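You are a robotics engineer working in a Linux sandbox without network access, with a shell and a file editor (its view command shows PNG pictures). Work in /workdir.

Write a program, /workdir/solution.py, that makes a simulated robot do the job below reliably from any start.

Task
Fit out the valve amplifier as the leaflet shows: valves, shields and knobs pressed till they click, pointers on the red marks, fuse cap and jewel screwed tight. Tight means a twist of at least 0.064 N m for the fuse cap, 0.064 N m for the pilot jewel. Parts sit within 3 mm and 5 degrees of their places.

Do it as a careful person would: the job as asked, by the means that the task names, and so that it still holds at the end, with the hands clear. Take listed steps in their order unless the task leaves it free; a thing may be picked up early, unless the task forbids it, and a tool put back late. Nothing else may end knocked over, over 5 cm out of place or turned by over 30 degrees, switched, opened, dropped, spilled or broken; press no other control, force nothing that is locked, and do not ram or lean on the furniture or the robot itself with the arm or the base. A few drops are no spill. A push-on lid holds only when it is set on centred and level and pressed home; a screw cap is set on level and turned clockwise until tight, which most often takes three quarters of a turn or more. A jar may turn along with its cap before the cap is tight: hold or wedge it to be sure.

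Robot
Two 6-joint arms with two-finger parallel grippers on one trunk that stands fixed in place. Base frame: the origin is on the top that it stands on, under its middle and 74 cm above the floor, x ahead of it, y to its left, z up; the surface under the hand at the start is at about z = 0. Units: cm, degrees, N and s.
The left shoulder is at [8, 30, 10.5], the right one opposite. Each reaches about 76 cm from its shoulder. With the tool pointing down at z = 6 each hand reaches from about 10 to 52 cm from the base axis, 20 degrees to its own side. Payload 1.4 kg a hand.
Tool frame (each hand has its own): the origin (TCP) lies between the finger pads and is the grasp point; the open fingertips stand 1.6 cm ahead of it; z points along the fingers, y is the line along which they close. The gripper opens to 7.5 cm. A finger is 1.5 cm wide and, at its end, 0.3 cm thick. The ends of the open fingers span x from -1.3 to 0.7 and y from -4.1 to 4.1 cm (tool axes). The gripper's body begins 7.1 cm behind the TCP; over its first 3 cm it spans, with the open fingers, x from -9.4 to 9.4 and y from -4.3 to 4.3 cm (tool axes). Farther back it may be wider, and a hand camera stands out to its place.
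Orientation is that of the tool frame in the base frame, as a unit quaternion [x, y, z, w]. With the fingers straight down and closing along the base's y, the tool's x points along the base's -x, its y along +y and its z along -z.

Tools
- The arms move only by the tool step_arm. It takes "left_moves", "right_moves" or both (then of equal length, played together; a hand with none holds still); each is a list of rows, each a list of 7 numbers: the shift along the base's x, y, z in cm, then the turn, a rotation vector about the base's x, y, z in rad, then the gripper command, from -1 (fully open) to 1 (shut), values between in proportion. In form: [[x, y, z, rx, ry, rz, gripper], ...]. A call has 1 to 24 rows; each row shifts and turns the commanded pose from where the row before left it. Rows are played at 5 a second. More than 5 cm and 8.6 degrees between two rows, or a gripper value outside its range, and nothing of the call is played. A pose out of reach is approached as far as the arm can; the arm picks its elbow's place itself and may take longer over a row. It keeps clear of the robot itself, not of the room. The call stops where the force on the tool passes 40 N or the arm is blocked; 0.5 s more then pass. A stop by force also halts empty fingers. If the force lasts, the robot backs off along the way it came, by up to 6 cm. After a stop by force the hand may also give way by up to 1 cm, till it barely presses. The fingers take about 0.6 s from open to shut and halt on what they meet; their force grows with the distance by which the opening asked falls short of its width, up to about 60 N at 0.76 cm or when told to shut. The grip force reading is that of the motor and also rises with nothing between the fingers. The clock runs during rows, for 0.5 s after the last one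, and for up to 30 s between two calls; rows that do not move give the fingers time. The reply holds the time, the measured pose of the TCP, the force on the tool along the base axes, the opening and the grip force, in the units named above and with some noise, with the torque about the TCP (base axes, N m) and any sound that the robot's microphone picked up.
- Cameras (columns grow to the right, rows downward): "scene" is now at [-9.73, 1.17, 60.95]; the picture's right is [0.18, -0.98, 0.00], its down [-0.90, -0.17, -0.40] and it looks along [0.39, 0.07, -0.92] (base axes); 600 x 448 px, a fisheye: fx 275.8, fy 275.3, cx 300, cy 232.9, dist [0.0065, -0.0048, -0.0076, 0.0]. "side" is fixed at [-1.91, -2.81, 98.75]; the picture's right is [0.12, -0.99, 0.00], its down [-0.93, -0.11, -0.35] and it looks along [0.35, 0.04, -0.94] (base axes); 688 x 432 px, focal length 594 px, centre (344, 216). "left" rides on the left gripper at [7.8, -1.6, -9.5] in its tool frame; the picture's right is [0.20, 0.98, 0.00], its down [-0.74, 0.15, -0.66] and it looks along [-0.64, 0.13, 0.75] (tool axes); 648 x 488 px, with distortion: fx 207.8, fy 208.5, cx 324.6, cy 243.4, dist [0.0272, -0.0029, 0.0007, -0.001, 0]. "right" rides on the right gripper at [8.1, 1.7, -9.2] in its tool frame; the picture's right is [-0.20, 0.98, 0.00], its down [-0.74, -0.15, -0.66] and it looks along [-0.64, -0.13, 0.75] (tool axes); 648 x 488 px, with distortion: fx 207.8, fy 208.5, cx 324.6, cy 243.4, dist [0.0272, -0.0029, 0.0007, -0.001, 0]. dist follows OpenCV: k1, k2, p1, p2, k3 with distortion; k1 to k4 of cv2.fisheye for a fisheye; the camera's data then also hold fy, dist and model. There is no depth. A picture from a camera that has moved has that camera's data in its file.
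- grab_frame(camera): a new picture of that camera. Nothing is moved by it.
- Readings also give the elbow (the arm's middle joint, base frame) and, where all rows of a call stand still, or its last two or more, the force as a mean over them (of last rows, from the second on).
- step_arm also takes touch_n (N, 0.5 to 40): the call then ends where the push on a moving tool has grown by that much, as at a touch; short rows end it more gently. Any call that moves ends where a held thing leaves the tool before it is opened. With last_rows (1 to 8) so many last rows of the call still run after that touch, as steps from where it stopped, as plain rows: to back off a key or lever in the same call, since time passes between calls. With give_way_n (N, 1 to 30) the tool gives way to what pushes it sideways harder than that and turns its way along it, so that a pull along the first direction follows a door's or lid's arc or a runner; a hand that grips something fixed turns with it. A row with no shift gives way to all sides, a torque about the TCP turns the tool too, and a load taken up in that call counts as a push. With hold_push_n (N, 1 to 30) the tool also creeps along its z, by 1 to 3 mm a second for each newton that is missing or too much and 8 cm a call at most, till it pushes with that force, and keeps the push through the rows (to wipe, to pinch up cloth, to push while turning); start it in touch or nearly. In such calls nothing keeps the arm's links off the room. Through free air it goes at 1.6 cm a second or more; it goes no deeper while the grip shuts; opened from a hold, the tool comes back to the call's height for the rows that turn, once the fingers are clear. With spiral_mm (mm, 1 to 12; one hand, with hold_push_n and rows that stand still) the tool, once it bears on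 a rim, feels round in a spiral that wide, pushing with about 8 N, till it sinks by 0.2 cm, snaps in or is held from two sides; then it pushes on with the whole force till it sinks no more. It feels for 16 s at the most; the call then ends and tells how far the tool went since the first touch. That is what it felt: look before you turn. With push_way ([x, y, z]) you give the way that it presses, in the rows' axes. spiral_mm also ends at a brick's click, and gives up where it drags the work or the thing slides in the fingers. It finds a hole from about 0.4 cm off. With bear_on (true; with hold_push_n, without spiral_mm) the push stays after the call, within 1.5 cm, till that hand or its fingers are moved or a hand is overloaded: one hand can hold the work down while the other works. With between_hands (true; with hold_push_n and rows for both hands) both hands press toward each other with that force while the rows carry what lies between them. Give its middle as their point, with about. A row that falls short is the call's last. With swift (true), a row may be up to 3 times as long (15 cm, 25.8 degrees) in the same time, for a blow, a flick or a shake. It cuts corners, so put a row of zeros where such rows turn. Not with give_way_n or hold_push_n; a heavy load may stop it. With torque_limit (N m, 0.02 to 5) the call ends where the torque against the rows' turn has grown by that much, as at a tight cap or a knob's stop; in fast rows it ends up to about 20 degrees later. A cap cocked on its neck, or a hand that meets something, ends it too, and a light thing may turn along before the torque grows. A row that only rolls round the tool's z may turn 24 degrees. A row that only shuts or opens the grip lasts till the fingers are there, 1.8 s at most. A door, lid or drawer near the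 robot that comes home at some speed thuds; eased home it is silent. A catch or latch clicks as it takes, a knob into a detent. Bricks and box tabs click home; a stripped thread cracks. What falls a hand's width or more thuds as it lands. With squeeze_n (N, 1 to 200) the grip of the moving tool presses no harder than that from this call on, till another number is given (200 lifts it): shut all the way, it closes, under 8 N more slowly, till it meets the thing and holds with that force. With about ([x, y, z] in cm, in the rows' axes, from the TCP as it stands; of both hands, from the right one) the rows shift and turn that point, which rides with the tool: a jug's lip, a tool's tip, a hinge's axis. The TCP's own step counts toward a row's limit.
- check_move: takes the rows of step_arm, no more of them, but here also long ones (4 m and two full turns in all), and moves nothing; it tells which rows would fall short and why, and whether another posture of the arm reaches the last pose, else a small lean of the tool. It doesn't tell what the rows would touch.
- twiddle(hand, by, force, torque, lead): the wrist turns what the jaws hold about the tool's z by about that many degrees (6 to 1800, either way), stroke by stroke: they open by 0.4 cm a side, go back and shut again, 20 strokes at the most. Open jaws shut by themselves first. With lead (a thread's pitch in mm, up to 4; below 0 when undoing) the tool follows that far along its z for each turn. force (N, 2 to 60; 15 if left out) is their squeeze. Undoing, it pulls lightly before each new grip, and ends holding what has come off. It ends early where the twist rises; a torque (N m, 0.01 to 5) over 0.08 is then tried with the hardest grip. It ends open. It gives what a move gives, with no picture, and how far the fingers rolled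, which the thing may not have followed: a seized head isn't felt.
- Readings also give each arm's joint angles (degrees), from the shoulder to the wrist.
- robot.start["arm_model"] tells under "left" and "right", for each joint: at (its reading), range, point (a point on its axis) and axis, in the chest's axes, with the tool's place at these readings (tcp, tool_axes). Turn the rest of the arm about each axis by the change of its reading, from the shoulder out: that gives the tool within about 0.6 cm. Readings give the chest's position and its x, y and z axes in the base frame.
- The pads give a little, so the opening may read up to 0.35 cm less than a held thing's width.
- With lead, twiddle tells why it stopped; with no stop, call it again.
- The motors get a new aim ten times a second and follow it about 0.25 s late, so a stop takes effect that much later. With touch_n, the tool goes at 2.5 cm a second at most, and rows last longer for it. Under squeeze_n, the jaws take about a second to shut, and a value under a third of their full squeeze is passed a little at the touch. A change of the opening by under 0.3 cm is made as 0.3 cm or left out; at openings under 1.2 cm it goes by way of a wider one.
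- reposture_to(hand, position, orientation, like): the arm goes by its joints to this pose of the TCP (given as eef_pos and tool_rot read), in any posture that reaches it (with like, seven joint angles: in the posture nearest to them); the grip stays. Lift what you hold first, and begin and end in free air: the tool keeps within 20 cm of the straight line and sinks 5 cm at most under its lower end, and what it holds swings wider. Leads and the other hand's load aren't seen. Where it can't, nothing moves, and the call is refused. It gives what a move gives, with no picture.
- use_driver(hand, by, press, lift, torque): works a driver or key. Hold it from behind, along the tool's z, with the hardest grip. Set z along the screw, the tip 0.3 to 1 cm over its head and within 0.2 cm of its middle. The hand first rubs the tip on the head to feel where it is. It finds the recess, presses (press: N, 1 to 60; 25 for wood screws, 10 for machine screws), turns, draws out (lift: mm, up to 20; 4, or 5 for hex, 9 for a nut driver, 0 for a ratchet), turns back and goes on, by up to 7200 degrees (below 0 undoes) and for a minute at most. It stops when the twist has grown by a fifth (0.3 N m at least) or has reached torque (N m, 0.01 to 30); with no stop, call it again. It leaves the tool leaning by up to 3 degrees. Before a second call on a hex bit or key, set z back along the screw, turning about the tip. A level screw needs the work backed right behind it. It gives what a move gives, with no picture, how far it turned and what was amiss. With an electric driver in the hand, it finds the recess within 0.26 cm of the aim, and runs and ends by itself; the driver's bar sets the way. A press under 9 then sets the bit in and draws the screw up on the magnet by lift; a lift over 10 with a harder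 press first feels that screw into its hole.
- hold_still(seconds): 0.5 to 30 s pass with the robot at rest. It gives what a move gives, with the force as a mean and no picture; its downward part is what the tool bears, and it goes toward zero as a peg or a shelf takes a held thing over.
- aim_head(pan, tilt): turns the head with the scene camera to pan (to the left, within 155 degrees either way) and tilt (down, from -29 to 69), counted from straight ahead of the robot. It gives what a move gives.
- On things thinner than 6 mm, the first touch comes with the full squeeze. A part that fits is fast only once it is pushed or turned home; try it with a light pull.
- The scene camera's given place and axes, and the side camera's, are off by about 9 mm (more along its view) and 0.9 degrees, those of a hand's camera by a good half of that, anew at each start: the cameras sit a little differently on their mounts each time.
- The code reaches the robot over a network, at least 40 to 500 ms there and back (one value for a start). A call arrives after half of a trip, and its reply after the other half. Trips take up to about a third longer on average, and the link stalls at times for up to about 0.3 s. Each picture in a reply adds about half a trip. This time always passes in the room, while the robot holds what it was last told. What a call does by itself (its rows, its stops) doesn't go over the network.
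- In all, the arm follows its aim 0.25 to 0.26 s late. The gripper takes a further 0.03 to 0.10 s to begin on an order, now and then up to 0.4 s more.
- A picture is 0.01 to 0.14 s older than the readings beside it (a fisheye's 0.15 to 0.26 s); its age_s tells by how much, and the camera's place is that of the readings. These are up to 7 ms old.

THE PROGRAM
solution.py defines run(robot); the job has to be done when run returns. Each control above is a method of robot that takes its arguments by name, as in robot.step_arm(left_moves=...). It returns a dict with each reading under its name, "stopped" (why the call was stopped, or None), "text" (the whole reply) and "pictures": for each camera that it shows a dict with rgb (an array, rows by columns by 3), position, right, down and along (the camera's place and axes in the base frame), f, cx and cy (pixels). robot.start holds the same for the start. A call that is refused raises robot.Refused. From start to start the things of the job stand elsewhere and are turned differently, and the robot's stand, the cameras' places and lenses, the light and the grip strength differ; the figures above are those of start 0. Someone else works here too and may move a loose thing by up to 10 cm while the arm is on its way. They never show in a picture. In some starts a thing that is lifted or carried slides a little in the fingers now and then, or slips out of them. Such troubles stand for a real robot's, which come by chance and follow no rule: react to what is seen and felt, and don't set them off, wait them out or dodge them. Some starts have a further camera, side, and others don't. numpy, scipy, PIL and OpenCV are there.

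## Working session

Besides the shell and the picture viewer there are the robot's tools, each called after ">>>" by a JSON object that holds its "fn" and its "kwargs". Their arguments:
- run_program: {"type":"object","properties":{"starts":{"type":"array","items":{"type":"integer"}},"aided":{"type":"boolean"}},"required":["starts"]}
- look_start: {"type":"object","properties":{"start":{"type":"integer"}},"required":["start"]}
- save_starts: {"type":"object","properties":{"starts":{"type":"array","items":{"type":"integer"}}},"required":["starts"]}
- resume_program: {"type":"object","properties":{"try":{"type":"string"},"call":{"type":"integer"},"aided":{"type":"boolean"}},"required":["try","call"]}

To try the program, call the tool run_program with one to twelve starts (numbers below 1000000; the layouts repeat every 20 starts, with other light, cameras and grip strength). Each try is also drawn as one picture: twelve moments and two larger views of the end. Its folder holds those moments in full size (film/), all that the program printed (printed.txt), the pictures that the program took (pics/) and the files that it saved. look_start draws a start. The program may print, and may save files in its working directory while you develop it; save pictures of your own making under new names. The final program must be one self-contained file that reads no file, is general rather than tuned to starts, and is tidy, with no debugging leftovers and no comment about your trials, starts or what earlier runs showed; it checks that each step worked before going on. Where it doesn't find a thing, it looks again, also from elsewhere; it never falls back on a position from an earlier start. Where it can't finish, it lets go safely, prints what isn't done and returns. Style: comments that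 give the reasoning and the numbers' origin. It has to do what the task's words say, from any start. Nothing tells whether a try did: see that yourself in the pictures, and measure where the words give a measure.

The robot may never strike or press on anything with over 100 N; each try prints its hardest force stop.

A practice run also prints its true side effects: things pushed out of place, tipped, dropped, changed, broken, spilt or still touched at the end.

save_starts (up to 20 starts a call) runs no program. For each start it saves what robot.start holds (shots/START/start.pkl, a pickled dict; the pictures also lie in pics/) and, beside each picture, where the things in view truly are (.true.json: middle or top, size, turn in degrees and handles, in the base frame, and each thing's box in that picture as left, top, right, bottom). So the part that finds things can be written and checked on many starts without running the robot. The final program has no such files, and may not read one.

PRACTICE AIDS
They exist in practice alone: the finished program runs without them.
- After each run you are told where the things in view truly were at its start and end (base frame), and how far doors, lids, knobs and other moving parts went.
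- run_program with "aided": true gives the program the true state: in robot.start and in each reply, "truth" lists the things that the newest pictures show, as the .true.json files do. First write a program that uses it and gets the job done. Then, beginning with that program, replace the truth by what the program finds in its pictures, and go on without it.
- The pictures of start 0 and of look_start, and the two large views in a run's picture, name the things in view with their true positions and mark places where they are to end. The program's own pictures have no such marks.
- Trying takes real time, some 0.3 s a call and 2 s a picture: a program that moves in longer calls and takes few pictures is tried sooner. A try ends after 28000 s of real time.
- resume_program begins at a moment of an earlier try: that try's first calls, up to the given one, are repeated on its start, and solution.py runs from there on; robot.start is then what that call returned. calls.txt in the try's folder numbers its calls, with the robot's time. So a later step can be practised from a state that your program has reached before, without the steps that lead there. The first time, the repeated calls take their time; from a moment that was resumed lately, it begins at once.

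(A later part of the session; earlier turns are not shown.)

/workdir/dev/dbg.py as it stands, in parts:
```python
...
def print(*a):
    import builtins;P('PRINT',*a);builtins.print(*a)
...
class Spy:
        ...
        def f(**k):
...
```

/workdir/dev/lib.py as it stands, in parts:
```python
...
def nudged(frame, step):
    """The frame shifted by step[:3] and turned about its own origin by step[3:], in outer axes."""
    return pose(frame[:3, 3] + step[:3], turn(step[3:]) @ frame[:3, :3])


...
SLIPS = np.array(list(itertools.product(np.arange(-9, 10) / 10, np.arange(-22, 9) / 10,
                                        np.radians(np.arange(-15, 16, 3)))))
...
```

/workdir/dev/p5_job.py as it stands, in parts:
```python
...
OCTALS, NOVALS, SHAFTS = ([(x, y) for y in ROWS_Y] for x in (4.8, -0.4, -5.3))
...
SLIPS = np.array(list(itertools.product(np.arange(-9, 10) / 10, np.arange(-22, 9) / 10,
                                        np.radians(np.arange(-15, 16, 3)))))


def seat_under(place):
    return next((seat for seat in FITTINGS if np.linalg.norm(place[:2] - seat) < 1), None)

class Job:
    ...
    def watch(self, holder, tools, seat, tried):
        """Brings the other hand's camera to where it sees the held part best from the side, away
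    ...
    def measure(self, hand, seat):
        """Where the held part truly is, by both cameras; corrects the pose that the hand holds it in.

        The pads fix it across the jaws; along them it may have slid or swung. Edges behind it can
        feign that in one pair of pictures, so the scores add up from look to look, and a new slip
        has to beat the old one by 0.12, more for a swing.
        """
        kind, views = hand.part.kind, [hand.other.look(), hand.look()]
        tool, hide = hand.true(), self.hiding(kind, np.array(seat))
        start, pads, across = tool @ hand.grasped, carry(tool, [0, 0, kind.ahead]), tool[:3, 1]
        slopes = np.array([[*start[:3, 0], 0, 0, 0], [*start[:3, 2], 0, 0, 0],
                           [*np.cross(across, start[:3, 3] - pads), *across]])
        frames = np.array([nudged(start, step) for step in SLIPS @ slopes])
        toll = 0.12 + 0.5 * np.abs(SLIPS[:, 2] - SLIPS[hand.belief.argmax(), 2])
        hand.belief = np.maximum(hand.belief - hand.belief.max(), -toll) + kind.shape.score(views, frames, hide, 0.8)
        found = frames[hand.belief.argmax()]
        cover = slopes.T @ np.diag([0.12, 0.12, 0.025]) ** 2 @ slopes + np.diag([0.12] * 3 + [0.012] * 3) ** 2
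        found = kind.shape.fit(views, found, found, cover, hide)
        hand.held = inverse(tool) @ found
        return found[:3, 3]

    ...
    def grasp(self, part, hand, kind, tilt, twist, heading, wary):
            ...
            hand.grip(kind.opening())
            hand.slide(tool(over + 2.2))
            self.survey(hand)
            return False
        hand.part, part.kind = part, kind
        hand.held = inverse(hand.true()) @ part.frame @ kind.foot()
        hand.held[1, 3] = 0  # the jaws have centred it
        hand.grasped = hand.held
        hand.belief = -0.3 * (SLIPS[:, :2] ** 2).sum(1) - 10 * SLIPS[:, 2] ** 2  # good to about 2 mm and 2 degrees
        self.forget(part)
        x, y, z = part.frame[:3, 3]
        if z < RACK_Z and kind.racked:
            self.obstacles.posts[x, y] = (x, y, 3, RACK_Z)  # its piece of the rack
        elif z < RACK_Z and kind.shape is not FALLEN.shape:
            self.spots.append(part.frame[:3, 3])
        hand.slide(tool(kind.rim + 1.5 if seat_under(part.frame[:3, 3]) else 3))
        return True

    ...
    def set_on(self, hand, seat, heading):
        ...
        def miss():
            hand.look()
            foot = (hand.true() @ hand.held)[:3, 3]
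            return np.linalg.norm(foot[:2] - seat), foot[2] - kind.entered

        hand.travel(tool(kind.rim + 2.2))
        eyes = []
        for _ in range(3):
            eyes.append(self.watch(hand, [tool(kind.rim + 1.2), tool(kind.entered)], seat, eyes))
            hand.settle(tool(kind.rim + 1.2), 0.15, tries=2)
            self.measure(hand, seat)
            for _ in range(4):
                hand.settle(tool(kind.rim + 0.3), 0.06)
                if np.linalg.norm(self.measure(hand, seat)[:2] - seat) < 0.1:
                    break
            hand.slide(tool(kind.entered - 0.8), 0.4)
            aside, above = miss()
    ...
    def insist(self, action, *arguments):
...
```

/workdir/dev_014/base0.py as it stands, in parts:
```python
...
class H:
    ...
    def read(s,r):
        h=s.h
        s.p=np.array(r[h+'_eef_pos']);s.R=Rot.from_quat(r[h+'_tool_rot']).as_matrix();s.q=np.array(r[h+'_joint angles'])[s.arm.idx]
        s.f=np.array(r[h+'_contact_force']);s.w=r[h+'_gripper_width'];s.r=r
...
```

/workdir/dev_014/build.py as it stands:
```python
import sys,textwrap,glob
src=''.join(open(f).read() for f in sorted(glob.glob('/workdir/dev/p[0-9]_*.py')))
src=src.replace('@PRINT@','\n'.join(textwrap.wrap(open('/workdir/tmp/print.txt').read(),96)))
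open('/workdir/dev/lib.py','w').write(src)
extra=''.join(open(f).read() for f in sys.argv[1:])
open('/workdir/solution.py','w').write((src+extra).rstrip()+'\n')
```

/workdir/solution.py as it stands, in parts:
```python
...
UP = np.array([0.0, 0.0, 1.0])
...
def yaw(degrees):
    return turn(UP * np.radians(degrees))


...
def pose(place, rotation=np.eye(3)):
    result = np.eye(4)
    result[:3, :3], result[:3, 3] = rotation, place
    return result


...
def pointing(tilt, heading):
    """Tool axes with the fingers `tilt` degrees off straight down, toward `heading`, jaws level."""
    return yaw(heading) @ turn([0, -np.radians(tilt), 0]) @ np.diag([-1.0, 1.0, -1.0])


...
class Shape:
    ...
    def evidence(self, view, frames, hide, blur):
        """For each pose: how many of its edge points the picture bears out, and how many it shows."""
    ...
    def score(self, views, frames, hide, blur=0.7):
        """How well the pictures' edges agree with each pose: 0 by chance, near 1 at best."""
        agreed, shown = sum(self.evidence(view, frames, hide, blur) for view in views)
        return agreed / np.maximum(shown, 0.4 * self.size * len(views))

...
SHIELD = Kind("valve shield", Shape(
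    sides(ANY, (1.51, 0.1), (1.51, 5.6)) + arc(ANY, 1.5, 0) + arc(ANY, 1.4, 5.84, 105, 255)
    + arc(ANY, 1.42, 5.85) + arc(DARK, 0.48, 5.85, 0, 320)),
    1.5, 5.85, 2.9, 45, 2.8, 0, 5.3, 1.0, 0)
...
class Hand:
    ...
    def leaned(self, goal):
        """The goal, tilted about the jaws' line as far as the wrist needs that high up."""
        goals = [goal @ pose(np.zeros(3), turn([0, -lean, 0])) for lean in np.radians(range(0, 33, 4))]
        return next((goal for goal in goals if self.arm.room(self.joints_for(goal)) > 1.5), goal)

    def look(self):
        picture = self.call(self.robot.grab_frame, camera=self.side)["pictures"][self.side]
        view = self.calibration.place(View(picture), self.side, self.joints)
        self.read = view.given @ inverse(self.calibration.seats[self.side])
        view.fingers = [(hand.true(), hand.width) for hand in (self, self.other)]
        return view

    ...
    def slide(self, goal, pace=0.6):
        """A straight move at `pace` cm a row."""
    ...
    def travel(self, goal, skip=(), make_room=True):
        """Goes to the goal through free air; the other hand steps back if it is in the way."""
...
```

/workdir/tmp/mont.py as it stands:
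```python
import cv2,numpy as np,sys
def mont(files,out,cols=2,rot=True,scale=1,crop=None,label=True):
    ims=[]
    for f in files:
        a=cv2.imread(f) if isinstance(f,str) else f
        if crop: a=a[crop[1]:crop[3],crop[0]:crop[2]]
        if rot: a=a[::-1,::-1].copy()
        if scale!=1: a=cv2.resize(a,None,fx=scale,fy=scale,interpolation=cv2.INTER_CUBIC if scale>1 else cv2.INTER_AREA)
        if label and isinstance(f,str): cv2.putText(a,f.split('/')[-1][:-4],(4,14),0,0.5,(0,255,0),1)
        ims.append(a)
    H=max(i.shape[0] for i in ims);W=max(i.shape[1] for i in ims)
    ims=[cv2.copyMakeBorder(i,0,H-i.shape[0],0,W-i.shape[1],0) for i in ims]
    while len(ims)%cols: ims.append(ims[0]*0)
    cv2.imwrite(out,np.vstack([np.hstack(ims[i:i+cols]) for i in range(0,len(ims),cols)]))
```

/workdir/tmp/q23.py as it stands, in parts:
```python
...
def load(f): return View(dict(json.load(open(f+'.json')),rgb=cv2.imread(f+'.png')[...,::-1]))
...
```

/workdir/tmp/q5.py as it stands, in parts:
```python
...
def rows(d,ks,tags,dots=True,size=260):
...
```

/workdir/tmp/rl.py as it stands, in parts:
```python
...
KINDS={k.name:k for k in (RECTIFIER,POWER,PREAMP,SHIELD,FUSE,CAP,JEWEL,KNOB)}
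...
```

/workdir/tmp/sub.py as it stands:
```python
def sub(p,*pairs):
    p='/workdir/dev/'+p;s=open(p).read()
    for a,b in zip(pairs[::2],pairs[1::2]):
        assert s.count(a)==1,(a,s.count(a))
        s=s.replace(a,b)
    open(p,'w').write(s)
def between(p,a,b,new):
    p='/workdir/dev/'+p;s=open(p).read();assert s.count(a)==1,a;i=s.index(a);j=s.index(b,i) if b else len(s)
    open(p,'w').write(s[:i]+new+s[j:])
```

```bash
cd /workdir/tmp; cat > ev2.py <<'EOF'
from rl import *
G=[g for f in sorted(glob.glob('ev_01*.pkl')) for g in pickle.load(open(f,'rb'))]
def test(rule,verbose=False):
    stats={}
    for g in G:
        k=KINDS[g['kind']];st={}
        for i,e in enumerate(g['looks']):
            ev=e['ev'].astype(np.float32);j=rule(k,ev,st);f=nudged(e['start'],SLIPS[j]@e['slopes']);d=f[:3,3]-e['truth'][0]
            if np.abs(d).max()>3: continue
            tilt=np.degrees(np.arccos(min(f[2,2],1)));fw=d@e['start'][:3,0]
            stats.setdefault(k.name,[]).append((fw,d[2],tilt-e['truth'][2],i==len(g['looks'])-1))
            if verbose and (abs(fw)>.22 or abs(d[2])>.35 or abs(tilt-e['truth'][2])>4.5): print(g['d'][-11:],k.name,e['views'],i,len(g['looks']),'slip',SLIPS[j]*[1,1,57.3],'fw %.2f z %.2f tilt %.1f true %.1f'%(fw,d[2],tilt,e['truth'][2]))
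    o=[]
    for n,a in stats.items():
        a=np.array(a);o.append('%s %.3f/%.2f/%.1f bad %d,%d,%d'%(n.split()[0][:4]+n[-2:],*np.sqrt((a[:,:3]**2).mean(0)),(abs(a[:,0])>.22).sum(),(abs(a[:,1])>.35).sum(),(abs(a[:,2])>4.5).sum()))
    return ' | '.join(o)
PRIOR=-0.3*(SLIPS[:,:2]**2).sum(1)-10*SLIPS[:,2]**2
def current(k,ev,st):
    b=st.get('b',PRIOR);toll=.12+.5*np.abs(SLIPS[:,2]-SLIPS[b.argmax(),2])
    st['b']=b=np.maximum(b-b.max(),-toll)+ev[:,0].sum(0)/np.maximum(ev[:,1].sum(0),.8*k.shape.size);return b.argmax()
def summed(base,pp,ps,keep,cap):
    pri=-np.minimum(pp*(SLIPS[:,:2]**2).sum(1)+ps*SLIPS[:,2]**2,cap+.3*np.abs(SLIPS[:,2]))
    def rule(k,ev,st):
        s=(ev[:,0]-base*ev[:,1]).sum(0)/(2*k.shape.size)
        st['n']=st.get('n',0)*keep+1;st['s']=st.get('s',0)*keep+s
        return (st['s']/st['n']+pri).argmax()
    return rule
if __name__=='__main__':
    print(len(G),sum(len(g['looks']) for g in G))
    print('cur ',test(current))
    z=np.abs(SLIPS).sum(1).argmin();print('none',test(lambda k,ev,st:z))
    for a in [(0,.3,10,0,9),(.15,.3,10,0,9),(.3,.3,10,0,9),(.15,.15,5,0,9),(.15,.15,5,.7,9),(.15,.15,10,.7,9),(.15,.3,10,.7,9),(.3,.15,10,.7,9)]: print(a,test(summed(*a)))
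EOF
python3 ev2.py
```

```text
355 1250
cur  rectve 0.075/0.08/0.6 bad 1,0,0 | poweve 0.088/0.07/0.9 bad 3,0,0 | preave 0.182/0.08/2.5 bad 37,0,23 | valvld 0.069/0.05/0.7 bad 3,0,0 | fusese 0.051/0.06/0.9 bad 0,0,0 | fuseap 0.158/0.10/1.9 bad 13,0,2 | piloel 0.096/0.04/1.1 bad 3,0,0 | poinob 0.064/0.05/0.8 bad 0,0,0
none rectve 0.102/0.12/0.4 bad 5,2,0 | poweve 0.126/0.09/0.5 bad 14,1,0 | preave 0.187/0.28/0.6 bad 71,52,0 | valvld 0.128/0.06/0.8 bad 10,0,1 | fusese 0.186/0.09/1.4 bad 19,0,0 | fuseap 0.091/0.08/0.7 bad 0,0,0 | piloel 0.082/0.09/0.5 bad 0,1,0 | poinob 0.118/0.07/0.5 bad 14,0,0
(0, 0.3, 10, 0, 9) rectve 0.095/0.08/0.5 bad 2,0,0 | poweve 0.092/0.06/0.7 bad 4,0,0 | preave 0.146/0.09/0.9 bad 31,0,0 | valvld 0.067/0.05/0.7 bad 3,0,0 | fusese 0.074/0.06/1.1 bad 1,0,0 | fuseap 0.124/0.08/1.1 bad 3,0,0 | piloel 0.079/0.04/0.7 bad 1,0,0 | poinob 0.071/0.05/0.5 bad 0,0,0
(0.15, 0.3, 10, 0, 9) rectve 0.094/0.08/0.5 bad 2,0,0 | poweve 0.092/0.07/0.7 bad 4,0,0 | preave 0.146/0.09/0.9 bad 31,0,0 | valvld 0.065/0.05/0.6 bad 3,0,0 | fusese 0.060/0.05/1.1 bad 0,0,0 | fuseap 0.128/0.09/1.0 bad 4,0,0 | piloel 0.080/0.04/0.7 bad 0,0,0 | poinob 0.070/0.05/0.5 bad 0,0,0
(0.3, 0.3, 10, 0, 9) rectve 0.093/0.08/0.5 bad 2,0,0 | poweve 0.092/0.07/0.7 bad 4,0,0 | preave 0.147/0.09/0.8 bad 34,0,0 | valvld 0.065/0.05/0.6 bad 3,0,0 | fusese 0.061/0.05/1.1 bad 0,0,0 | fuseap 0.134/0.09/1.0 bad 5,0,0 | piloel 0.082/0.04/0.7 bad 0,0,0 | poinob 0.072/0.05/0.5 bad 0,0,0
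(0.15, 0.15, 5, 0, 9) rectve 0.108/0.08/0.7 bad 4,0,0 | poweve 0.103/0.07/0.9 bad 7,0,0 | preave 0.155/0.09/1.4 bad 35,0,1 | valvld 0.068/0.05/0.7 bad 3,0,0 | fusese 0.073/0.07/1.2 bad 1,0,0 | fuseap 0.148/0.09/1.6 bad 10,0,0 | piloel 0.102/0.04/1.4 bad 2,0,0 | poinob 0.071/0.05/0.7 bad 0,0,0
(0.15, 0.15, 5, 0.7, 9) rectve 0.075/0.08/0.4 bad 1,0,0 | poweve 0.096/0.07/0.8 bad 5,0,0 | preave 0.133/0.08/1.1 bad 30,0,0 | valvld 0.065/0.05/0.8 bad 2,0,1 | fusese 0.072/0.07/1.0 bad 1,0,0 | fuseap 0.144/0.10/1.4 bad 9,0,0 | piloel 0.079/0.04/1.1 bad 0,0,0 | poinob 0.063/0.05/0.6 bad 0,0,0
(0.15, 0.15, 10, 0.7, 9) rectve 0.075/0.08/0.4 bad 1,0,0 | poweve 0.091/0.06/0.6 bad 4,0,0 | preave 0.145/0.08/0.7 bad 36,0,0 | valvld 0.063/0.05/0.7 bad 2,0,1 | fusese 0.073/0.06/1.2 bad 1,0,0 | fuseap 0.145/0.10/0.9 bad 8,0,0 | piloel 0.069/0.04/0.6 bad 0,0,0 | poinob 0.062/0.05/0.5 bad 0,0,0
(0.15, 0.3, 10, 0.7, 9) rectve 0.073/0.08/0.4 bad 1,0,0 | poweve 0.091/0.06/0.6 bad 4,0,0 | preave 0.133/0.08/0.7 bad 28,0,0 | valvld 0.063/0.05/0.7 bad 2,0,1 | fusese 0.059/0.05/1.1 bad 0,0,0 | fuseap 0.129/0.09/0.9 bad 4,0,0 | piloel 0.068/0.04/0.6 bad 0,0,0 | poinob 0.065/0.05/0.5 bad 0,0,0
(0.3, 0.15, 10, 0.7, 9) rectve 0.071/0.08/0.4 bad 1,0,0 | poweve 0.093/0.07/0.6 bad 5,0,0 | preave 0.158/0.08/0.7 bad 45,0,0 | valvld 0.065/0.05/0.7 bad 3,0,1 | fusese 0.074/0.06/1.2 bad 1,0,0 | fuseap 0.151/0.10/0.9 bad 10,0,0 | piloel 0.070/0.04/0.6 bad 0,0,0 | poinob 0.062/0.05/0.5 bad 0,0,0
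```

```bash
cd /workdir/tmp && cat > ev3.py <<'EOF'
from ev2 import *
rule=summed(.15,.3,10,.7,9)
for name in ('preamp valve','fuse cap','power valve'):
  k=KINDS[name];rows=[]
  for g in G:
    if g['kind']!=name: continue
    st={}
    for i,e in enumerate(g['looks']):
        ev=e['ev'].astype(np.float32);x=e['start'][:3,0];t=e['truth'][0]
        def err(j): d=nudged(e['start'],SLIPS[j]@e['slopes'])[:3,3]-t;return d@x,d[2]
        d0=e['start'][:3,3]-t;df=e['found'][:3,3]-t;pri=PRIOR*.5-40*SLIPS[:,2]**2
        rows.append((d0@x,d0[2],*err(rule(k,ev,st)),df@x,df[2],df@e['start'][:3,1],*err(((ev[0,0]-.15*ev[0,1])/k.shape.size+pri).argmax()),*err(((ev[1,0]-.15*ev[1,1])/k.shape.size+pri).argmax()),ev[0,1].mean()/k.shape.size,ev[1,1].mean()/k.shape.size,e['truth'][2]))
  a=np.array(rows);print(name,'none fw z | rule fw z | found fw z across | watcher fw z | holder fw z | shown w h | true tilt');print(' mean',a.mean(0));print(' std ',a.std(0))
EOF
python3 ev3.py
```

```text
preamp valve none fw z | rule fw z | found fw z across | watcher fw z | holder fw z | shown w h | true tilt
 mean [-0.02  0.24 -0.03  0.03 -0.06 -0.   -0.01 -0.01  0.06 -0.15 -0.02  0.53  0.96  1.69]
 std  [0.19 0.14 0.13 0.08 0.16 0.07 0.05 0.13 0.09 0.27 0.11 0.07 0.03 2.17]
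fuse cap none fw z | rule fw z | found fw z across | watcher fw z | holder fw z | shown w h | true tilt
 mean [-0.03  0.03  0.05 -0.03  0.06 -0.05  0.02 -0.01 -0.05  0.11 -0.08  0.64  0.98  1.35]
 std  [0.09 0.08 0.12 0.09 0.11 0.08 0.04 0.18 0.12 0.26 0.21 0.09 0.02 1.35]
power valve none fw z | rule fw z | found fw z across | watcher fw z | holder fw z | shown w h | true tilt
 mean [-0.05  0.05 -0.02  0.03 -0.03  0.    0.02 -0.03  0.05  0.   -0.02  0.6   0.87  0.81]
 std  [0.12 0.07 0.09 0.05 0.07 0.05 0.06 0.13 0.09 0.2  0.14 0.1  0.13 0.75]
```

```bash
cd /workdir/tmp && cat > ev4.py <<'EOF'
from ev2 import *
for a in [(.15,.3,10,.7,.15),(.15,.3,10,.7,.1),(.15,.3,15,.7,.15),(.15,.5,15,.7,.15),(.1,.3,15,.5,.15),(.1,.3,15,1,.15),(.1,.5,20,.7,.15)]: print(a,test(summed(*a)))
print(test(summed(.1,.3,15,.7,.15),True))
# margin of a real slide: evidence at the best slip against that 0.6 cm / 1 cm off along the axis
for name,k in KINDS.items():
    m=[]
    for g in G:
        if g['kind']==name:
            ev=g['looks'][0]['ev'].astype(np.float32);s=(ev[:,0]-.1*ev[:,1]).sum(0)/(2*k.shape.size);j=(s+PRIOR).argmax()
            m.append([s[j]]+[s[j]-s[np.abs(SLIPS-SLIPS[j]-d).sum(1).argmin()] for d in([0,.6,0],[0,-1,0],[.5,0,0])])
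    print(name,np.percentile(m,[10,50],axis=0).tolist().__repr__()[:0],np.percentile(m,10,axis=0),np.median(m,0))
EOF
python3 ev4.py | cut -c1-330
```

```text
(0.15, 0.3, 10, 0.7, 0.15) rectve 0.073/0.08/0.4 bad 1,0,0 | poweve 0.091/0.06/0.6 bad 4,0,0 | preave 0.133/0.08/0.7 bad 28,0,0 | valvld 0.063/0.05/0.7 bad 2,0,1 | fusese 0.059/0.05/1.1 bad 0,0,0 | fuseap 0.129/0.09/0.9 bad 4,0,0 | piloel 0.068/0.04/0.6 bad 0,0,0 | poinob 0.065/0.05/0.5 bad 0,0,0
(0.15, 0.3, 10, 0.7, 0.1) rectve 0.073/0.08/0.4 bad 1,0,0 | poweve 0.091/0.06/0.6 bad 4,0,0 | preave 0.133/0.08/0.7 bad 28,0,0 | valvld 0.063/0.05/0.7 bad 2,0,1 | fusese 0.059/0.05/1.1 bad 0,0,0 | fuseap 0.129/0.09/0.9 bad 4,0,0 | piloel 0.068/0.04/0.6 bad 0,0,0 | poinob 0.065/0.05/0.5 bad 0,0,0
(0.15, 0.3, 15, 0.7, 0.15) rectve 0.075/0.08/0.4 bad 1,0,0 | poweve 0.090/0.06/0.5 bad 3,0,0 | preave 0.137/0.08/0.6 bad 29,0,0 | valvld 0.067/0.05/0.7 bad 3,0,1 | fusese 0.075/0.06/1.1 bad 1,0,0 | fuseap 0.128/0.09/0.7 bad 4,0,0 | piloel 0.068/0.04/0.5 bad 0,0,0 | poinob 0.065/0.05/0.5 bad 0,0,0
(0.15, 0.5, 15, 0.7, 0.15) rectve 0.074/0.08/0.4 bad 1,0,0 | poweve 0.090/0.06/0.5 bad 3,0,0 | preave 0.134/0.09/0.6 bad 28,0,0 | valvld 0.067/0.05/0.7 bad 3,0,1 | fusese 0.063/0.05/1.1 bad 0,0,0 | fuseap 0.123/0.08/0.7 bad 3,0,0 | piloel 0.068/0.04/0.5 bad 0,0,0 | poinob 0.071/0.05/0.5 bad 0,0,0
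(0.1, 0.3, 15, 0.5, 0.15) rectve 0.077/0.08/0.4 bad 1,0,0 | poweve 0.090/0.06/0.5 bad 3,0,0 | preave 0.139/0.08/0.6 bad 29,0,0 | valvld 0.063/0.05/0.7 bad 2,0,1 | fusese 0.075/0.06/1.1 bad 1,0,0 | fuseap 0.127/0.09/0.7 bad 4,0,0 | piloel 0.071/0.04/0.5 bad 0,0,0 | poinob 0.067/0.05/0.5 bad 0,0,0
(0.1, 0.3, 15, 1, 0.15) rectve 0.076/0.08/0.4 bad 1,0,0 | poweve 0.092/0.06/0.5 bad 3,0,0 | preave 0.132/0.08/0.6 bad 31,0,0 | valvld 0.069/0.05/0.7 bad 3,0,1 | fusese 0.075/0.06/1.1 bad 1,0,0 | fuseap 0.127/0.09/0.7 bad 4,0,0 | piloel 0.071/0.04/0.5 bad 0,0,0 | poinob 0.065/0.05/0.5 bad 0,0,0
(0.1, 0.5, 20, 0.7, 0.15) rectve 0.074/0.08/0.4 bad 1,0,0 | poweve 0.088/0.06/0.5 bad 3,0,0 | preave 0.135/0.08/0.6 bad 28,0,0 | valvld 0.068/0.05/0.8 bad 3,0,1 | fusese 0.071/0.06/1.1 bad 1,0,0 | fuseap 0.120/0.08/0.7 bad 3,0,0 | piloel 0.068/0.04/0.5 bad 0,0,0 | poinob 0.071/0.05/0.5 bad 0,0,0
/013_start0 preamp valve [251, 252] 0 4 slip [ 0.1 -0.2  0. ] fw 0.52 z -0.06 tilt 1.5 true 0.0
/013_start0 preamp valve [256, 257] 1 4 slip [ 0.1 -0.2  0. ] fw 0.62 z -0.01 tilt 2.9 true 4.0
013_start10 fuse cap [451, 452] 1 6 slip [ 0.4 -0.2  0. ] fw 0.24 z -0.16 tilt 0.4 true 1.0
013_start12 rectifier valve [52, 53] 1 3 slip [0. 0. 0.] fw -0.25 z 0.05 tilt 2.3 true 2.0
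013_start12 power valve [139, 140] 3 4 slip [0.1 0.  0. ] fw 0.29 z 0.11 tilt 2.7 true 3.0
013_start12 valve shield [379, 380] 0 5 slip [-0.1  0.   0. ] fw -0.25 z -0.08 tilt 1.6 true 3.0
013_start12 valve shield [383, 384] 1 5 slip [-0.1  0.   0. ] fw -0.23 z -0.01 tilt 0.6 true 1.0
013_start12 fuse cap [464, 465] 0 2 slip [-0.1 -0.1  0. ] fw -0.22 z 0.03 tilt 0.6 true 0.0
013_start17 preamp valve [180, 181] 3 4 slip [ 0.  -0.2  0. ] fw -0.23 z 0.13 tilt 3.1 true 3.0
013_start17 preamp valve [212, 213] 1 10 slip [-0.3 -0.3  0. ] fw -0.53 z 0.03 tilt 2.7 true 3.0
013_start17 preamp valve [251, 252] 7 10 slip [ 0.1 -0.2  0. ] fw -0.37 z 0.16 tilt 6.6 true 7.0
013_start17 preamp valve [256, 257] 8 10 slip [ 0.1 -0.2  0. ] fw -0.28 z 0.09 tilt 5.0 true 6.0
013_start17 preamp valve [259, 260] 9 10 slip [ 0.1 -0.2  0. ] fw -0.26 z 0.17 tilt 5.5 true 6.0
/013_start4 valve shield [405, 406] 4 6 slip [-0.3  0.1  0. ] fw 0.01 z -0.07 tilt 0.4 true 6.0
/013_start4 valve shield [409, 410] 5 6 slip [-0.2  0.   0. ] fw 0.38 z -0.12 tilt 5.0 true 1.0
/013_start5 power valve [151, 152] 3 4 slip [ 0.2 -0.1  0. ] fw -0.25 z -0.03 tilt 3.0 true 3.0
014_start20 preamp valve [216, 217] 3 9 slip [ 0.1 -0.2  0. ] fw -0.38 z 0.19 tilt 9.4 true 9.0
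014_start20 preamp valve [246, 247] 5 9 slip [ 0.  -0.2  0. ] fw -0.42 z 0.14 tilt 9.3 true 10.0
014_start20 preamp valve [250, 251] 6 9 slip [ 0.  -0.2  0. ] fw -0.46 z 0.10 tilt 8.7 true 10.0
014_start20 preamp valve [298, 299] 3 4 slip [ 0.  -0.3  0. ] fw -0.23 z 0.11 tilt 2.8 true 3.0
014_start21 preamp valve [198, 199] 0 2 slip [ 0.1 -0.2  0. ] fw -0.25 z -0.06 tilt 0.2 true 0.0
014_start21 preamp valve [275, 276] 5 10 slip [ 0.2 -0.3  0. ] fw -0.35 z -0.02 tilt 9.0 true 9.0
014_start21 preamp valve [280, 281] 6 10 slip [ 0.2 -0.3  0. ] fw -0.28 z -0.03 tilt 8.3 true 8.0
014_start21 fuse [482, 483] 0 5 slip [-0.3  0.2  0. ] fw -0.39 z 0.29 tilt 0.4 true 1.0
014_start24 fuse cap [414, 415] 0 3 slip [ 0.2 -0.2 -3. ] fw 0.35 z -0.23 tilt 2.7 true 1.0
014_start24 fuse cap [421, 422] 2 3 slip [ 0.2 -0.2  0. ] fw 0.23 z -0.14 tilt 0.8 true 1.0
014_start25 preamp valve [203, 204] 7 13 slip [-0.3  0.   0. ] fw -0.39 z -0.12 tilt 3.2 true 3.0
014_start25 preamp valve [211, 212] 8 13 slip [0.  0.1 0. ] fw 0.24 z -0.01 tilt 3.7 true 4.0
014_start28 power valve [98, 99] 3 4 slip [-0.1  0.1  0. ] fw -0.27 z 0.09 tilt 2.8 true 3.0
014_start28 preamp valve [186, 187] 5 19 slip [ 0.1 -0.1  0. ] fw 0.37 z -0.03 tilt 8.8 true 9.0
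014_start28 preamp valve [190, 191] 6 19 slip [ 0.1 -0.1  0. ] fw 0.33 z -0.08 tilt 8.0 true 8.0
014_start28 preamp valve [219, 220] 8 19 slip [ 0.  -0.1  0. ] fw 0.23 z -0.03 tilt 8.6 true 9.0
014_start28 preamp valve [224, 225] 9 19 slip [ 0.  -0.1  0. ] fw 0.24 z -0.09 tilt 8.5 true 9.0
014_start28 preamp valve [229, 230] 10 19 slip [ 0.  -0.1  0. ] fw 0.28 z -0.01 tilt 8.9 true 9.0
014_start28 preamp valve [233, 234] 11 19 slip [ 0.  -0.1  0. ] fw 0.22 z -0.11 tilt 9.0 true 9.0
014_start28 preamp valve [241, 242] 12 19 slip [ 0.  -0.1  0. ] fw 0.22 z -0.10 tilt 8.6 true 9.0
014_start28 preamp valve [246, 247] 13 19 slip [ 0.  -0.1  0. ] fw 0.27 z -0.12 tilt 8.5 true 8.0
014_start28 preamp valve [263, 264] 16 19 slip [ 0.1 -0.2  0. ] fw 0.32 z -0.12 tilt 8.0 true 7.0
014_start28 preamp valve [266, 267] 17 19 slip [ 0.1 -0.2  0. ] fw 0.41 z -0.16 tilt 8.6 true 7.0
014_start28 preamp valve [271, 272] 18 19 slip [ 0.1 -0.2  0. ] fw 0.38 z -0.17 tilt 8.9 true 8.0
rectve 0.075/0.08/0.4 bad 1,0,0 | poweve 0.090/0.06/0.5 bad 3,0,0 | preave 0.135/0.08/0.6 bad 27,0,0 | valvld 0.067/0.05/0.7 bad 3,0,1 | fusese 0.075/0.06/1.1 bad 1,0,0 | fuseap 0.128/0.09/0.7 bad 4,0,0 | piloel 0.068/0.04/0.5 bad 0,0,0 | poinob 0.066/0.05/0.5 bad 0,0,0
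rectifier valve  [0.34 0.2  0.21 0.24] [0.36 0.24 0.29 0.3 ]
power valve  [0.23 0.15 0.18 0.16] [0.33 0.22 0.28 0.27]
preamp valve  [0.19 0.15 0.11 0.13] [0.23 0.19 0.2  0.21]
valve shield  [0.42 0.3  0.34 0.2 ] [0.47 0.36 0.4  0.27]
fuse  [0.18 0.13 0.16 0.2 ] [0.23 0.17 0.25 0.3 ]
fuse cap  [0.14 0.13 0.22 0.18] [0.23 0.27 0.29 0.26]
pilot jewel  [0.32 0.57 0.53 0.34] [0.37 0.63 0.66 0.44]
pointer knob  [0.22 0.19 0.27 0.18] [0.28 0.26 0.33 0.21]
```

```bash
cd /workdir/tmp && python3 - <<'EOF'
from sub import *
p='p5_job.py'
sub(p,'''                                        np.radians(np.arange(-15, 16, 3)))))
''','''                                        np.radians(np.arange(-15, 16, 3)))))
# The edge score that a slip has to win by: a grasp is good to about 2 mm and 2 degrees, but a real
# slide may be of any length.
SLIP_TOLL = np.minimum(SLIPS ** 2 @ [0.3, 0.3, 10], 0.1 + 0.3 * np.abs(SLIPS[:, 2]))
''',
'''        feign that in one pair of pictures, so the scores add up from look to look, and a new slip
        has to beat the old one by 0.12, more for a swing.
''','''        feign that in one pair of pictures, so the scores add up from look to look.
''',
'''        toll = 0.12 + 0.5 * np.abs(SLIPS[:, 2] - SLIPS[hand.belief.argmax(), 2])
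        hand.belief = np.maximum(hand.belief - hand.belief.max(), -toll) + kind.shape.score(views, frames, hide, 0.8)
''','''        agreed, shown = sum(kind.shape.evidence(view, frames, hide, 0.8) for view in views)
        hand.belief = 0.7 * hand.belief + (agreed - 0.15 * shown) / (2 * kind.shape.size) - SLIP_TOLL
''',
'''        hand.belief = -0.3 * (SLIPS[:, :2] ** 2).sum(1) - 10 * SLIPS[:, 2] ** 2  # good to about 2 mm and 2 degrees
''','',
'''            eyes.append(self.watch(''','''            hand.belief = 0  # a touch on the seat may have moved the part
            eyes.append(self.watch(''')
EOF
cd .. && cat > dev/x4.py <<'EOF'

def topple(job, part, way):
    hand=job.hands[1];p=part.frame[:3,3];d=yaw(way)[:,0];hand.opening=0.6
    def tool(s,z): return hand.leaned(pose(p+d*s+UP*z,pointing(15,0)))
    hand.travel(tool(-2.9,10));hand.look();hand.slide(tool(-2.9,6.5));hand.slide(tool(1.2,6.5),.5);hand.slide(tool(1.2,10))
def work(self):
    self.insist(self.prepare)
    rng=np.random.default_rng(int(abs(self.robot.start['right_eef_pos'][2])*1000+self.robot.start['left_eef_pos'][0]*100))
    for part in sorted([p for p in self.loose if p.kind is SHIELD],key=lambda p:p.frame[1,3])[1:]:
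        with contextlib.suppress(Failed): topple(self,part,rng.uniform(0,360))
    self.steps=self.steps[3:9]+self.steps[12:]
    for seat in OCTALS: self.obstacles.posts[seat]=(*seat,1.65,9.3)
    while self.steps:
        kind, seat = self.steps[0]
        self.insist(self.fit, kind, seat)
        del self.steps[0]
Job.work=work
EOF
python3 dev/build.py dev/dbg.py dev/x4.py; python3 -c "import ast;ast.parse(open('solution.py').read())"; python3 -m pyflakes solution.py 2>/dev/null | head
```

```text
(no output)
```

>>> {"fn": "run_program", "kwargs": {"starts": [0,3,8,14,17,25], "aided": true}}

```text
start 0: the program ran to its end; ended at 2612 s after 729 calls; force stops 0; side effects: none; picture: runs/017_start0/film.png
truly, at the start (base frame, cm): amplifier chassis middle [33.3, 2.1, 6.4], turned -91.0 degrees; mains fuse middle [35.8, 33.1, 2.7], turned -91.0 degrees; rectifier valve middle [35.7, 26.6, 5.6], turned -91.0 degrees; power valve middle [42.3, 33.0, 6.3], turned -91.0 degrees; power valve middle [42.2, 26.5, 6.3], turned -91.0 degrees; preamp valve middle [41.9, -21.5, 3.8], turned -91.0 degrees; preamp valve middle [41.8, -26.5, 3.8], turned -91.0 degrees; preamp valve middle [41.7, -31.5, 3.8], turned -91.0 degrees; valve shield middle [34.4, -19.4, 4.0], turned -91.0 degrees; valve shield middle [34.3, -25.6, 4.0], turned -91.0 degrees; valve shield middle [34.2, -31.8, 4.0], turned -91.0 degrees; fuse cap middle [28.1, 32.2, 2.5], turned -91.0 degrees; pilot jewel middle [28.0, 25.7, 2.1], turned -91.0 degrees; pointer knob middle [27.4, -18.8, 2.2], turned -56.0 degrees; pointer knob middle [27.3, -25.3, 2.2], turned -141.0 degrees; pointer knob middle [27.3, -31.3, 2.2], turned -76.0 degrees
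truly, at the end (base frame, cm): amplifier chassis middle [33.3, 2.1, 6.4], turned -91.0 degrees; mains fuse middle [35.8, 33.1, 2.7], turned -91.0 degrees; rectifier valve middle [35.7, 26.6, 5.6], turned -91.0 degrees; power valve middle [42.3, 33.0, 6.3], turned -91.0 degrees; power valve middle [42.2, 26.5, 6.3], turned -91.0 degrees; preamp valve middle [33.0, 8.0, 9.3], turned -69.0 degrees; preamp valve middle [32.9, 2.1, 9.3], turned -47.0 degrees; preamp valve middle [32.8, -3.6, 9.3], turned -73.0 degrees; valve shield middle [25.6, 9.5, 9.4], turned -17.0 degrees; valve shield middle [29.8, -24.2, 2.6], turned -131.0 degrees; valve shield middle [33.0, 7.9, 9.4], turned -72.0 degrees; fuse cap middle [28.1, 32.2, 2.5], turned -91.0 degrees; pilot jewel middle [28.0, 25.7, 2.1], turned -91.0 degrees; pointer knob middle [27.4, -18.7, 2.2], turned -55.0 degrees; pointer knob middle [27.3, -25.4, 2.2], turned -141.0 degrees; pointer knob middle [27.3, -31.3, 2.2], turned -76.0 degrees
Setback: no valve shield is in sight.
Setback: no valve shield is in sight.
Setback: the valve shield couldn't be picked up.
Setback: no valve shield is in sight.
Giving up: no valve shield is in sight.
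Not done: valve shield, valve shield, pointer knob, pointer knob, pointer knob

start 3: the program ran to its end; ended at 755 s after 398 calls; force stops 3, the hardest at 42 N; side effects: none; picture: runs/017_start3/film.png
truly, at the start (base frame, cm): amplifier chassis middle [32.5, 2.0, 6.4], turned -90.0 degrees; mains fuse middle [34.5, 33.0, 2.7], turned -90.0 degrees; rectifier valve middle [34.5, 26.5, 5.6], turned -90.0 degrees; power valve middle [41.0, 33.0, 6.3], turned -90.0 degrees; power valve middle [41.0, 26.5, 6.3], turned -90.0 degrees; preamp valve middle [41.5, -21.5, 3.8], turned -90.0 degrees; preamp valve middle [41.5, -26.5, 3.8], turned -90.0 degrees; preamp valve middle [41.5, -31.5, 3.8], turned -90.0 degrees; valve shield middle [34.0, -19.5, 4.0], turned -90.0 degrees; valve shield middle [34.0, -25.7, 4.0], turned -90.0 degrees; valve shield middle [34.0, -31.9, 4.0], turned -90.0 degrees; fuse cap middle [26.8, 32.0, 2.5], turned -90.0 degrees; pilot jewel middle [26.8, 25.5, 2.1], turned -90.0 degrees; pointer knob middle [27.0, -19.1, 2.2], turned -55.0 degrees; pointer knob middle [26.9, -25.6, 2.2], turned -140.0 degrees; pointer knob middle [27.0, -31.5, 2.2], turned -75.0 degrees
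truly, at the end (base frame, cm): amplifier chassis middle [32.5, 2.0, 6.4], turned -90.0 degrees; mains fuse middle [34.5, 33.0, 2.7], turned -90.0 degrees; rectifier valve middle [30.2, 27.3, 3.9], turned -99.0 degrees; power valve middle [41.0, 33.0, 6.3], turned -90.0 degrees; power valve middle [41.0, 26.5, 6.3], turned -90.0 degrees; preamp valve middle [32.1, 7.8, 9.3], turned -77.0 degrees; preamp valve middle [35.2, -0.4, 7.5], turned -117.0 degrees; preamp valve middle [32.1, -3.8, 9.3], turned -72.0 degrees; valve shield middle [38.2, -18.2, 2.6], turned -55.0 degrees; valve shield middle [30.9, -22.4, 2.6], turned -149.0 degrees; valve shield middle [32.1, 7.8, 9.4], turned -70.0 degrees; fuse cap middle [26.8, 32.0, 2.5], turned -90.0 degrees; pilot jewel middle [26.1, 25.1, 2.1], turned -94.0 degrees; pointer knob middle [27.0, -19.1, 2.2], turned -55.0 degrees; pointer knob middle [27.0, -25.6, 2.2], turned -140.0 degrees; pointer knob middle [27.0, -31.5, 2.2], turned -75.0 degrees
Setback: the valve shield doesn't click.
Setback: the valve shield doesn't click.
Setback: the valve shield doesn't click.
Setback: the valve shield doesn't go into its seat.
Giving up: the valve shield doesn't go into its seat.
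Not done: valve shield, valve shield, pointer knob, pointer knob, pointer knob

start 8: the program ran to its end; ended at 2563 s after 767 calls; force stops 0; side effects: none; picture: runs/017_start8/film.png
truly, at the start (base frame, cm): amplifier chassis middle [27.5, -3.0, 6.4], turned -90.0 degrees; mains fuse middle [29.5, 28.0, 2.7], turned -90.0 degrees; rectifier valve middle [29.5, 21.5, 5.6], turned -90.0 degrees; power valve middle [36.0, 28.0, 6.3], turned -90.0 degrees; power valve middle [36.0, 21.5, 6.3], turned -90.0 degrees; preamp valve middle [36.5, -26.5, 3.8], turned -90.0 degrees; preamp valve middle [36.5, -31.5, 3.8], turned -90.0 degrees; preamp valve middle [36.5, -36.5, 3.8], turned -90.0 degrees; valve shield middle [29.0, -24.5, 4.0], turned -90.0 degrees; valve shield middle [29.0, -30.7, 4.0], turned -90.0 degrees; valve shield middle [29.0, -36.9, 4.0], turned -90.0 degrees; fuse cap middle [21.8, 27.0, 2.5], turned -90.0 degrees; pilot jewel middle [21.8, 20.5, 2.1], turned -90.0 degrees; pointer knob middle [22.0, -24.1, 2.2], turned -55.0 degrees; pointer knob middle [21.9, -30.6, 2.2], turned -140.0 degrees; pointer knob middle [22.0, -36.5, 2.2], turned -75.0 degrees
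truly, at the end (base frame, cm): amplifier chassis middle [27.5, -3.0, 6.4], turned -90.0 degrees; mains fuse middle [29.5, 28.0, 2.7], turned -90.0 degrees; rectifier valve middle [29.7, 20.3, 6.0], turned -88.0 degrees; power valve middle [36.0, 28.0, 6.3], turned -90.0 degrees; power valve middle [36.0, 21.5, 6.3], turned -90.0 degrees; preamp valve middle [27.1, 2.8, 9.3], turned -70.0 degrees; preamp valve middle [27.1, -3.0, 9.3], turned -47.0 degrees; preamp valve middle [27.1, -8.8, 9.3], turned -65.0 degrees; valve shield middle [33.6, -22.8, 2.6], turned -46.0 degrees; valve shield middle [27.1, -3.0, 9.4], turned -126.0 degrees; valve shield middle [27.1, 2.8, 9.4], turned -58.0 degrees; fuse cap middle [21.8, 27.0, 2.5], turned -90.0 degrees; pilot jewel middle [21.8, 20.5, 2.1], turned -90.0 degrees; pointer knob middle [22.0, -24.1, 2.2], turned -55.0 degrees; pointer knob middle [21.7, -30.8, 2.2], turned -142.0 degrees; pointer knob middle [22.0, -36.5, 2.2], turned -75.0 degrees
Setback: the valve shield can't be brought to its seat.
Setback: no valve shield is in sight.
Setback: no valve shield is in sight.
Setback: the valve shield couldn't be picked up.
Setback: no valve shield is in sight.
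Giving up: no valve shield is in sight.
Not done: valve shield, pointer knob, pointer knob, pointer knob

start 14: the program ran to its end; ended at 935 s after 454 calls; force stops 2, the hardest at 40 N; side effects: none; picture: runs/017_start14/film.png
truly, at the start (base frame, cm): amplifier chassis middle [32.6, 2.5, 6.4], turned -90.0 degrees; mains fuse middle [34.8, 33.4, 2.7], turned -90.0 degrees; rectifier valve middle [34.7, 26.9, 5.6], turned -90.0 degrees; power valve middle [41.3, 33.4, 6.3], turned -90.0 degrees; power valve middle [41.2, 26.9, 6.3], turned -90.0 degrees; preamp valve middle [41.5, -21.1, 3.8], turned -90.0 degrees; preamp valve middle [41.4, -26.1, 3.8], turned -90.0 degrees; preamp valve middle [41.4, -31.1, 3.8], turned -90.0 degrees; valve shield middle [34.0, -19.0, 4.0], turned -90.0 degrees; valve shield middle [34.0, -25.2, 4.0], turned -90.0 degrees; valve shield middle [33.9, -31.4, 4.0], turned -90.0 degrees; fuse cap middle [27.1, 32.5, 2.5], turned -90.0 degrees; pilot jewel middle [27.0, 26.0, 2.1], turned -90.0 degrees; pointer knob middle [27.0, -18.6, 2.2], turned -55.0 degrees; pointer knob middle [26.9, -25.1, 2.2], turned -140.0 degrees; pointer knob middle [26.9, -31.0, 2.2], turned -75.0 degrees
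truly, at the end (base frame, cm): amplifier chassis middle [32.6, 2.5, 6.4], turned -90.0 degrees; mains fuse middle [34.8, 33.4, 2.7], turned -90.0 degrees; rectifier valve middle [35.8, 27.3, 6.8], turned -90.0 degrees; power valve middle [41.3, 33.4, 6.3], turned -90.0 degrees; power valve middle [41.3, 26.9, 6.3], turned -90.0 degrees; preamp valve middle [32.3, 8.3, 9.3], turned -68.0 degrees; preamp valve middle [35.3, 0.2, 7.5], turned -109.0 degrees; preamp valve middle [32.2, -3.3, 9.3], turned -80.0 degrees; valve shield middle [37.8, -16.6, 2.6], turned -72.0 degrees; valve shield middle [36.1, -20.9, 2.6], turned 106.0 degrees; valve shield middle [32.3, 8.3, 9.4], turned -83.0 degrees; fuse cap middle [27.1, 32.5, 2.5], turned -90.0 degrees; pilot jewel middle [27.1, 26.0, 2.1], turned -90.0 degrees; pointer knob middle [27.0, -18.6, 2.2], turned -55.0 degrees; pointer knob middle [26.9, -25.1, 2.2], turned -140.0 degrees; pointer knob middle [27.0, -31.1, 2.2], turned -75.0 degrees
Setback: the valve shield doesn't go into its seat.
Setback: the valve shield doesn't click.
Setback: the valve shield doesn't go into its seat.
Setback: the valve shield doesn't go into its seat.
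Giving up: the valve shield doesn't go into its seat.
Not done: valve shield, valve shield, pointer knob, pointer knob, pointer knob

start 17: the program ran to its end; ended at 1143 s after 491 calls; force stops 0; side effects: none; picture: runs/017_start17/film.png
truly, at the start (base frame, cm): amplifier chassis middle [32.6, 1.8, 6.4], turned -90.0 degrees; mains fuse middle [34.7, 32.8, 2.7], turned -90.0 degrees; rectifier valve middle [34.6, 26.3, 5.6], turned -90.0 degrees; power valve middle [41.2, 32.8, 6.3], turned -90.0 degrees; power valve middle [41.1, 26.3, 6.3], turned -90.0 degrees; preamp valve middle [41.6, -21.7, 3.8], turned -90.0 degrees; preamp valve middle [41.6, -26.7, 3.8], turned -90.0 degrees; preamp valve middle [41.6, -31.7, 3.8], turned -90.0 degrees; valve shield middle [34.1, -19.7, 4.0], turned -90.0 degrees; valve shield middle [34.1, -25.9, 4.0], turned -90.0 degrees; valve shield middle [34.1, -32.1, 4.0], turned -90.0 degrees; fuse cap middle [27.0, 31.8, 2.5], turned -90.0 degrees; pilot jewel middle [26.9, 25.3, 2.1], turned -90.0 degrees; pointer knob middle [27.1, -19.3, 2.2], turned -55.0 degrees; pointer knob middle [27.0, -25.8, 2.2], turned -140.0 degrees; pointer knob middle [27.1, -31.7, 2.2], turned -75.0 degrees
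truly, at the end (base frame, cm): amplifier chassis middle [32.6, 1.8, 6.4], turned -90.0 degrees; rectifier valve middle [34.6, 26.3, 5.6], turned -90.0 degrees; power valve middle [41.2, 32.8, 6.3], turned -90.0 degrees; power valve middle [41.1, 26.3, 6.3], turned -90.0 degrees; preamp valve middle [32.2, 7.6, 9.3], turned -68.0 degrees; preamp valve middle [32.2, 1.8, 9.3], turned -85.0 degrees; preamp valve middle [32.2, -4.0, 9.3], turned -51.0 degrees; valve shield middle [32.2, -4.0, 9.4], turned 120.0 degrees; valve shield middle [32.2, 7.6, 9.4], turned -114.0 degrees; valve shield middle [32.2, 1.8, 9.4], turned -83.0 degrees; fuse cap middle [27.0, 31.8, 2.5], turned -90.0 degrees; pilot jewel middle [26.9, 25.3, 2.1], turned -90.0 degrees; pointer knob middle [27.6, 7.6, 7.9], turned -90.0 degrees; pointer knob middle [27.5, 1.8, 7.9], turned -90.0 degrees; pointer knob middle [27.5, -4.0, 7.9], turned -90.0 degrees; amplifier job board middle [34.1, 1.8, 1.5], turned -90.0 degrees
Setback: the right arm was stopped: stopped in row 5 (right hand): the held thing left the tool; the commanded pose is now the measured one.
All parts are fitted.

start 25: the program ran to its end; ended at 2030 s after 600 calls; force stops 0; side effects: none; picture: runs/017_start25/film.png
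truly, at the start (base frame, cm): amplifier chassis middle [27.5, -2.6, 6.4], turned -91.0 degrees; mains fuse middle [30.2, 28.3, 2.7], turned -91.0 degrees; rectifier valve middle [30.1, 21.8, 5.6], turned -91.0 degrees; power valve middle [36.7, 28.1, 6.3], turned -91.0 degrees; power valve middle [36.6, 21.6, 6.3], turned -91.0 degrees; preamp valve middle [35.9, -26.4, 3.8], turned -91.0 degrees; preamp valve middle [35.8, -31.4, 3.8], turned -91.0 degrees; preamp valve middle [35.6, -36.4, 3.8], turned -91.0 degrees; valve shield middle [28.4, -24.2, 4.0], turned -91.0 degrees; valve shield middle [28.3, -30.4, 4.0], turned -91.0 degrees; valve shield middle [28.1, -36.6, 4.0], turned -91.0 degrees; fuse cap middle [22.5, 27.5, 2.5], turned -91.0 degrees; pilot jewel middle [22.3, 21.0, 2.1], turned -91.0 degrees; pointer knob middle [21.4, -23.6, 2.2], turned -56.0 degrees; pointer knob middle [21.2, -30.1, 2.2], turned -141.0 degrees; pointer knob middle [21.2, -36.0, 2.2], turned -76.0 degrees
truly, at the end (base frame, cm): amplifier chassis middle [27.5, -2.6, 6.4], turned -91.0 degrees; mains fuse middle [30.2, 28.3, 2.7], turned -91.0 degrees; rectifier valve middle [30.1, 21.8, 5.6], turned -91.0 degrees; power valve middle [36.7, 28.1, 6.3], turned -91.0 degrees; power valve middle [36.6, 21.6, 6.3], turned -91.0 degrees; preamp valve middle [27.2, 3.2, 9.3], turned -60.0 degrees; preamp valve middle [27.1, -2.6, 9.3], turned -55.0 degrees; preamp valve middle [26.9, -8.4, 9.3], turned -71.0 degrees; valve shield middle [32.6, -22.7, 2.6], turned -18.0 degrees; valve shield middle [24.4, -32.6, 2.6], turned -66.0 degrees; valve shield middle [27.2, 3.2, 9.4], turned -56.0 degrees; fuse cap middle [22.5, 27.5, 2.5], turned -91.0 degrees; pilot jewel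 middle [22.4, 21.0, 2.1], turned -91.0 degrees; pointer knob middle [21.4, -23.6, 2.2], turned -56.0 degrees; pointer knob middle [21.2, -30.1, 2.2], turned -142.0 degrees; pointer knob middle [21.2, -36.2, 2.2], turned -85.0 degrees
Setback: the valve shield couldn't be picked up.
Setback: no valve shield is in sight.
Setback: the valve shield couldn't be picked up.
Setback: no valve shield is in sight.
Giving up: no valve shield is in sight.
Not done: valve shield, valve shield, pointer knob, pointer knob, pointer knob
```

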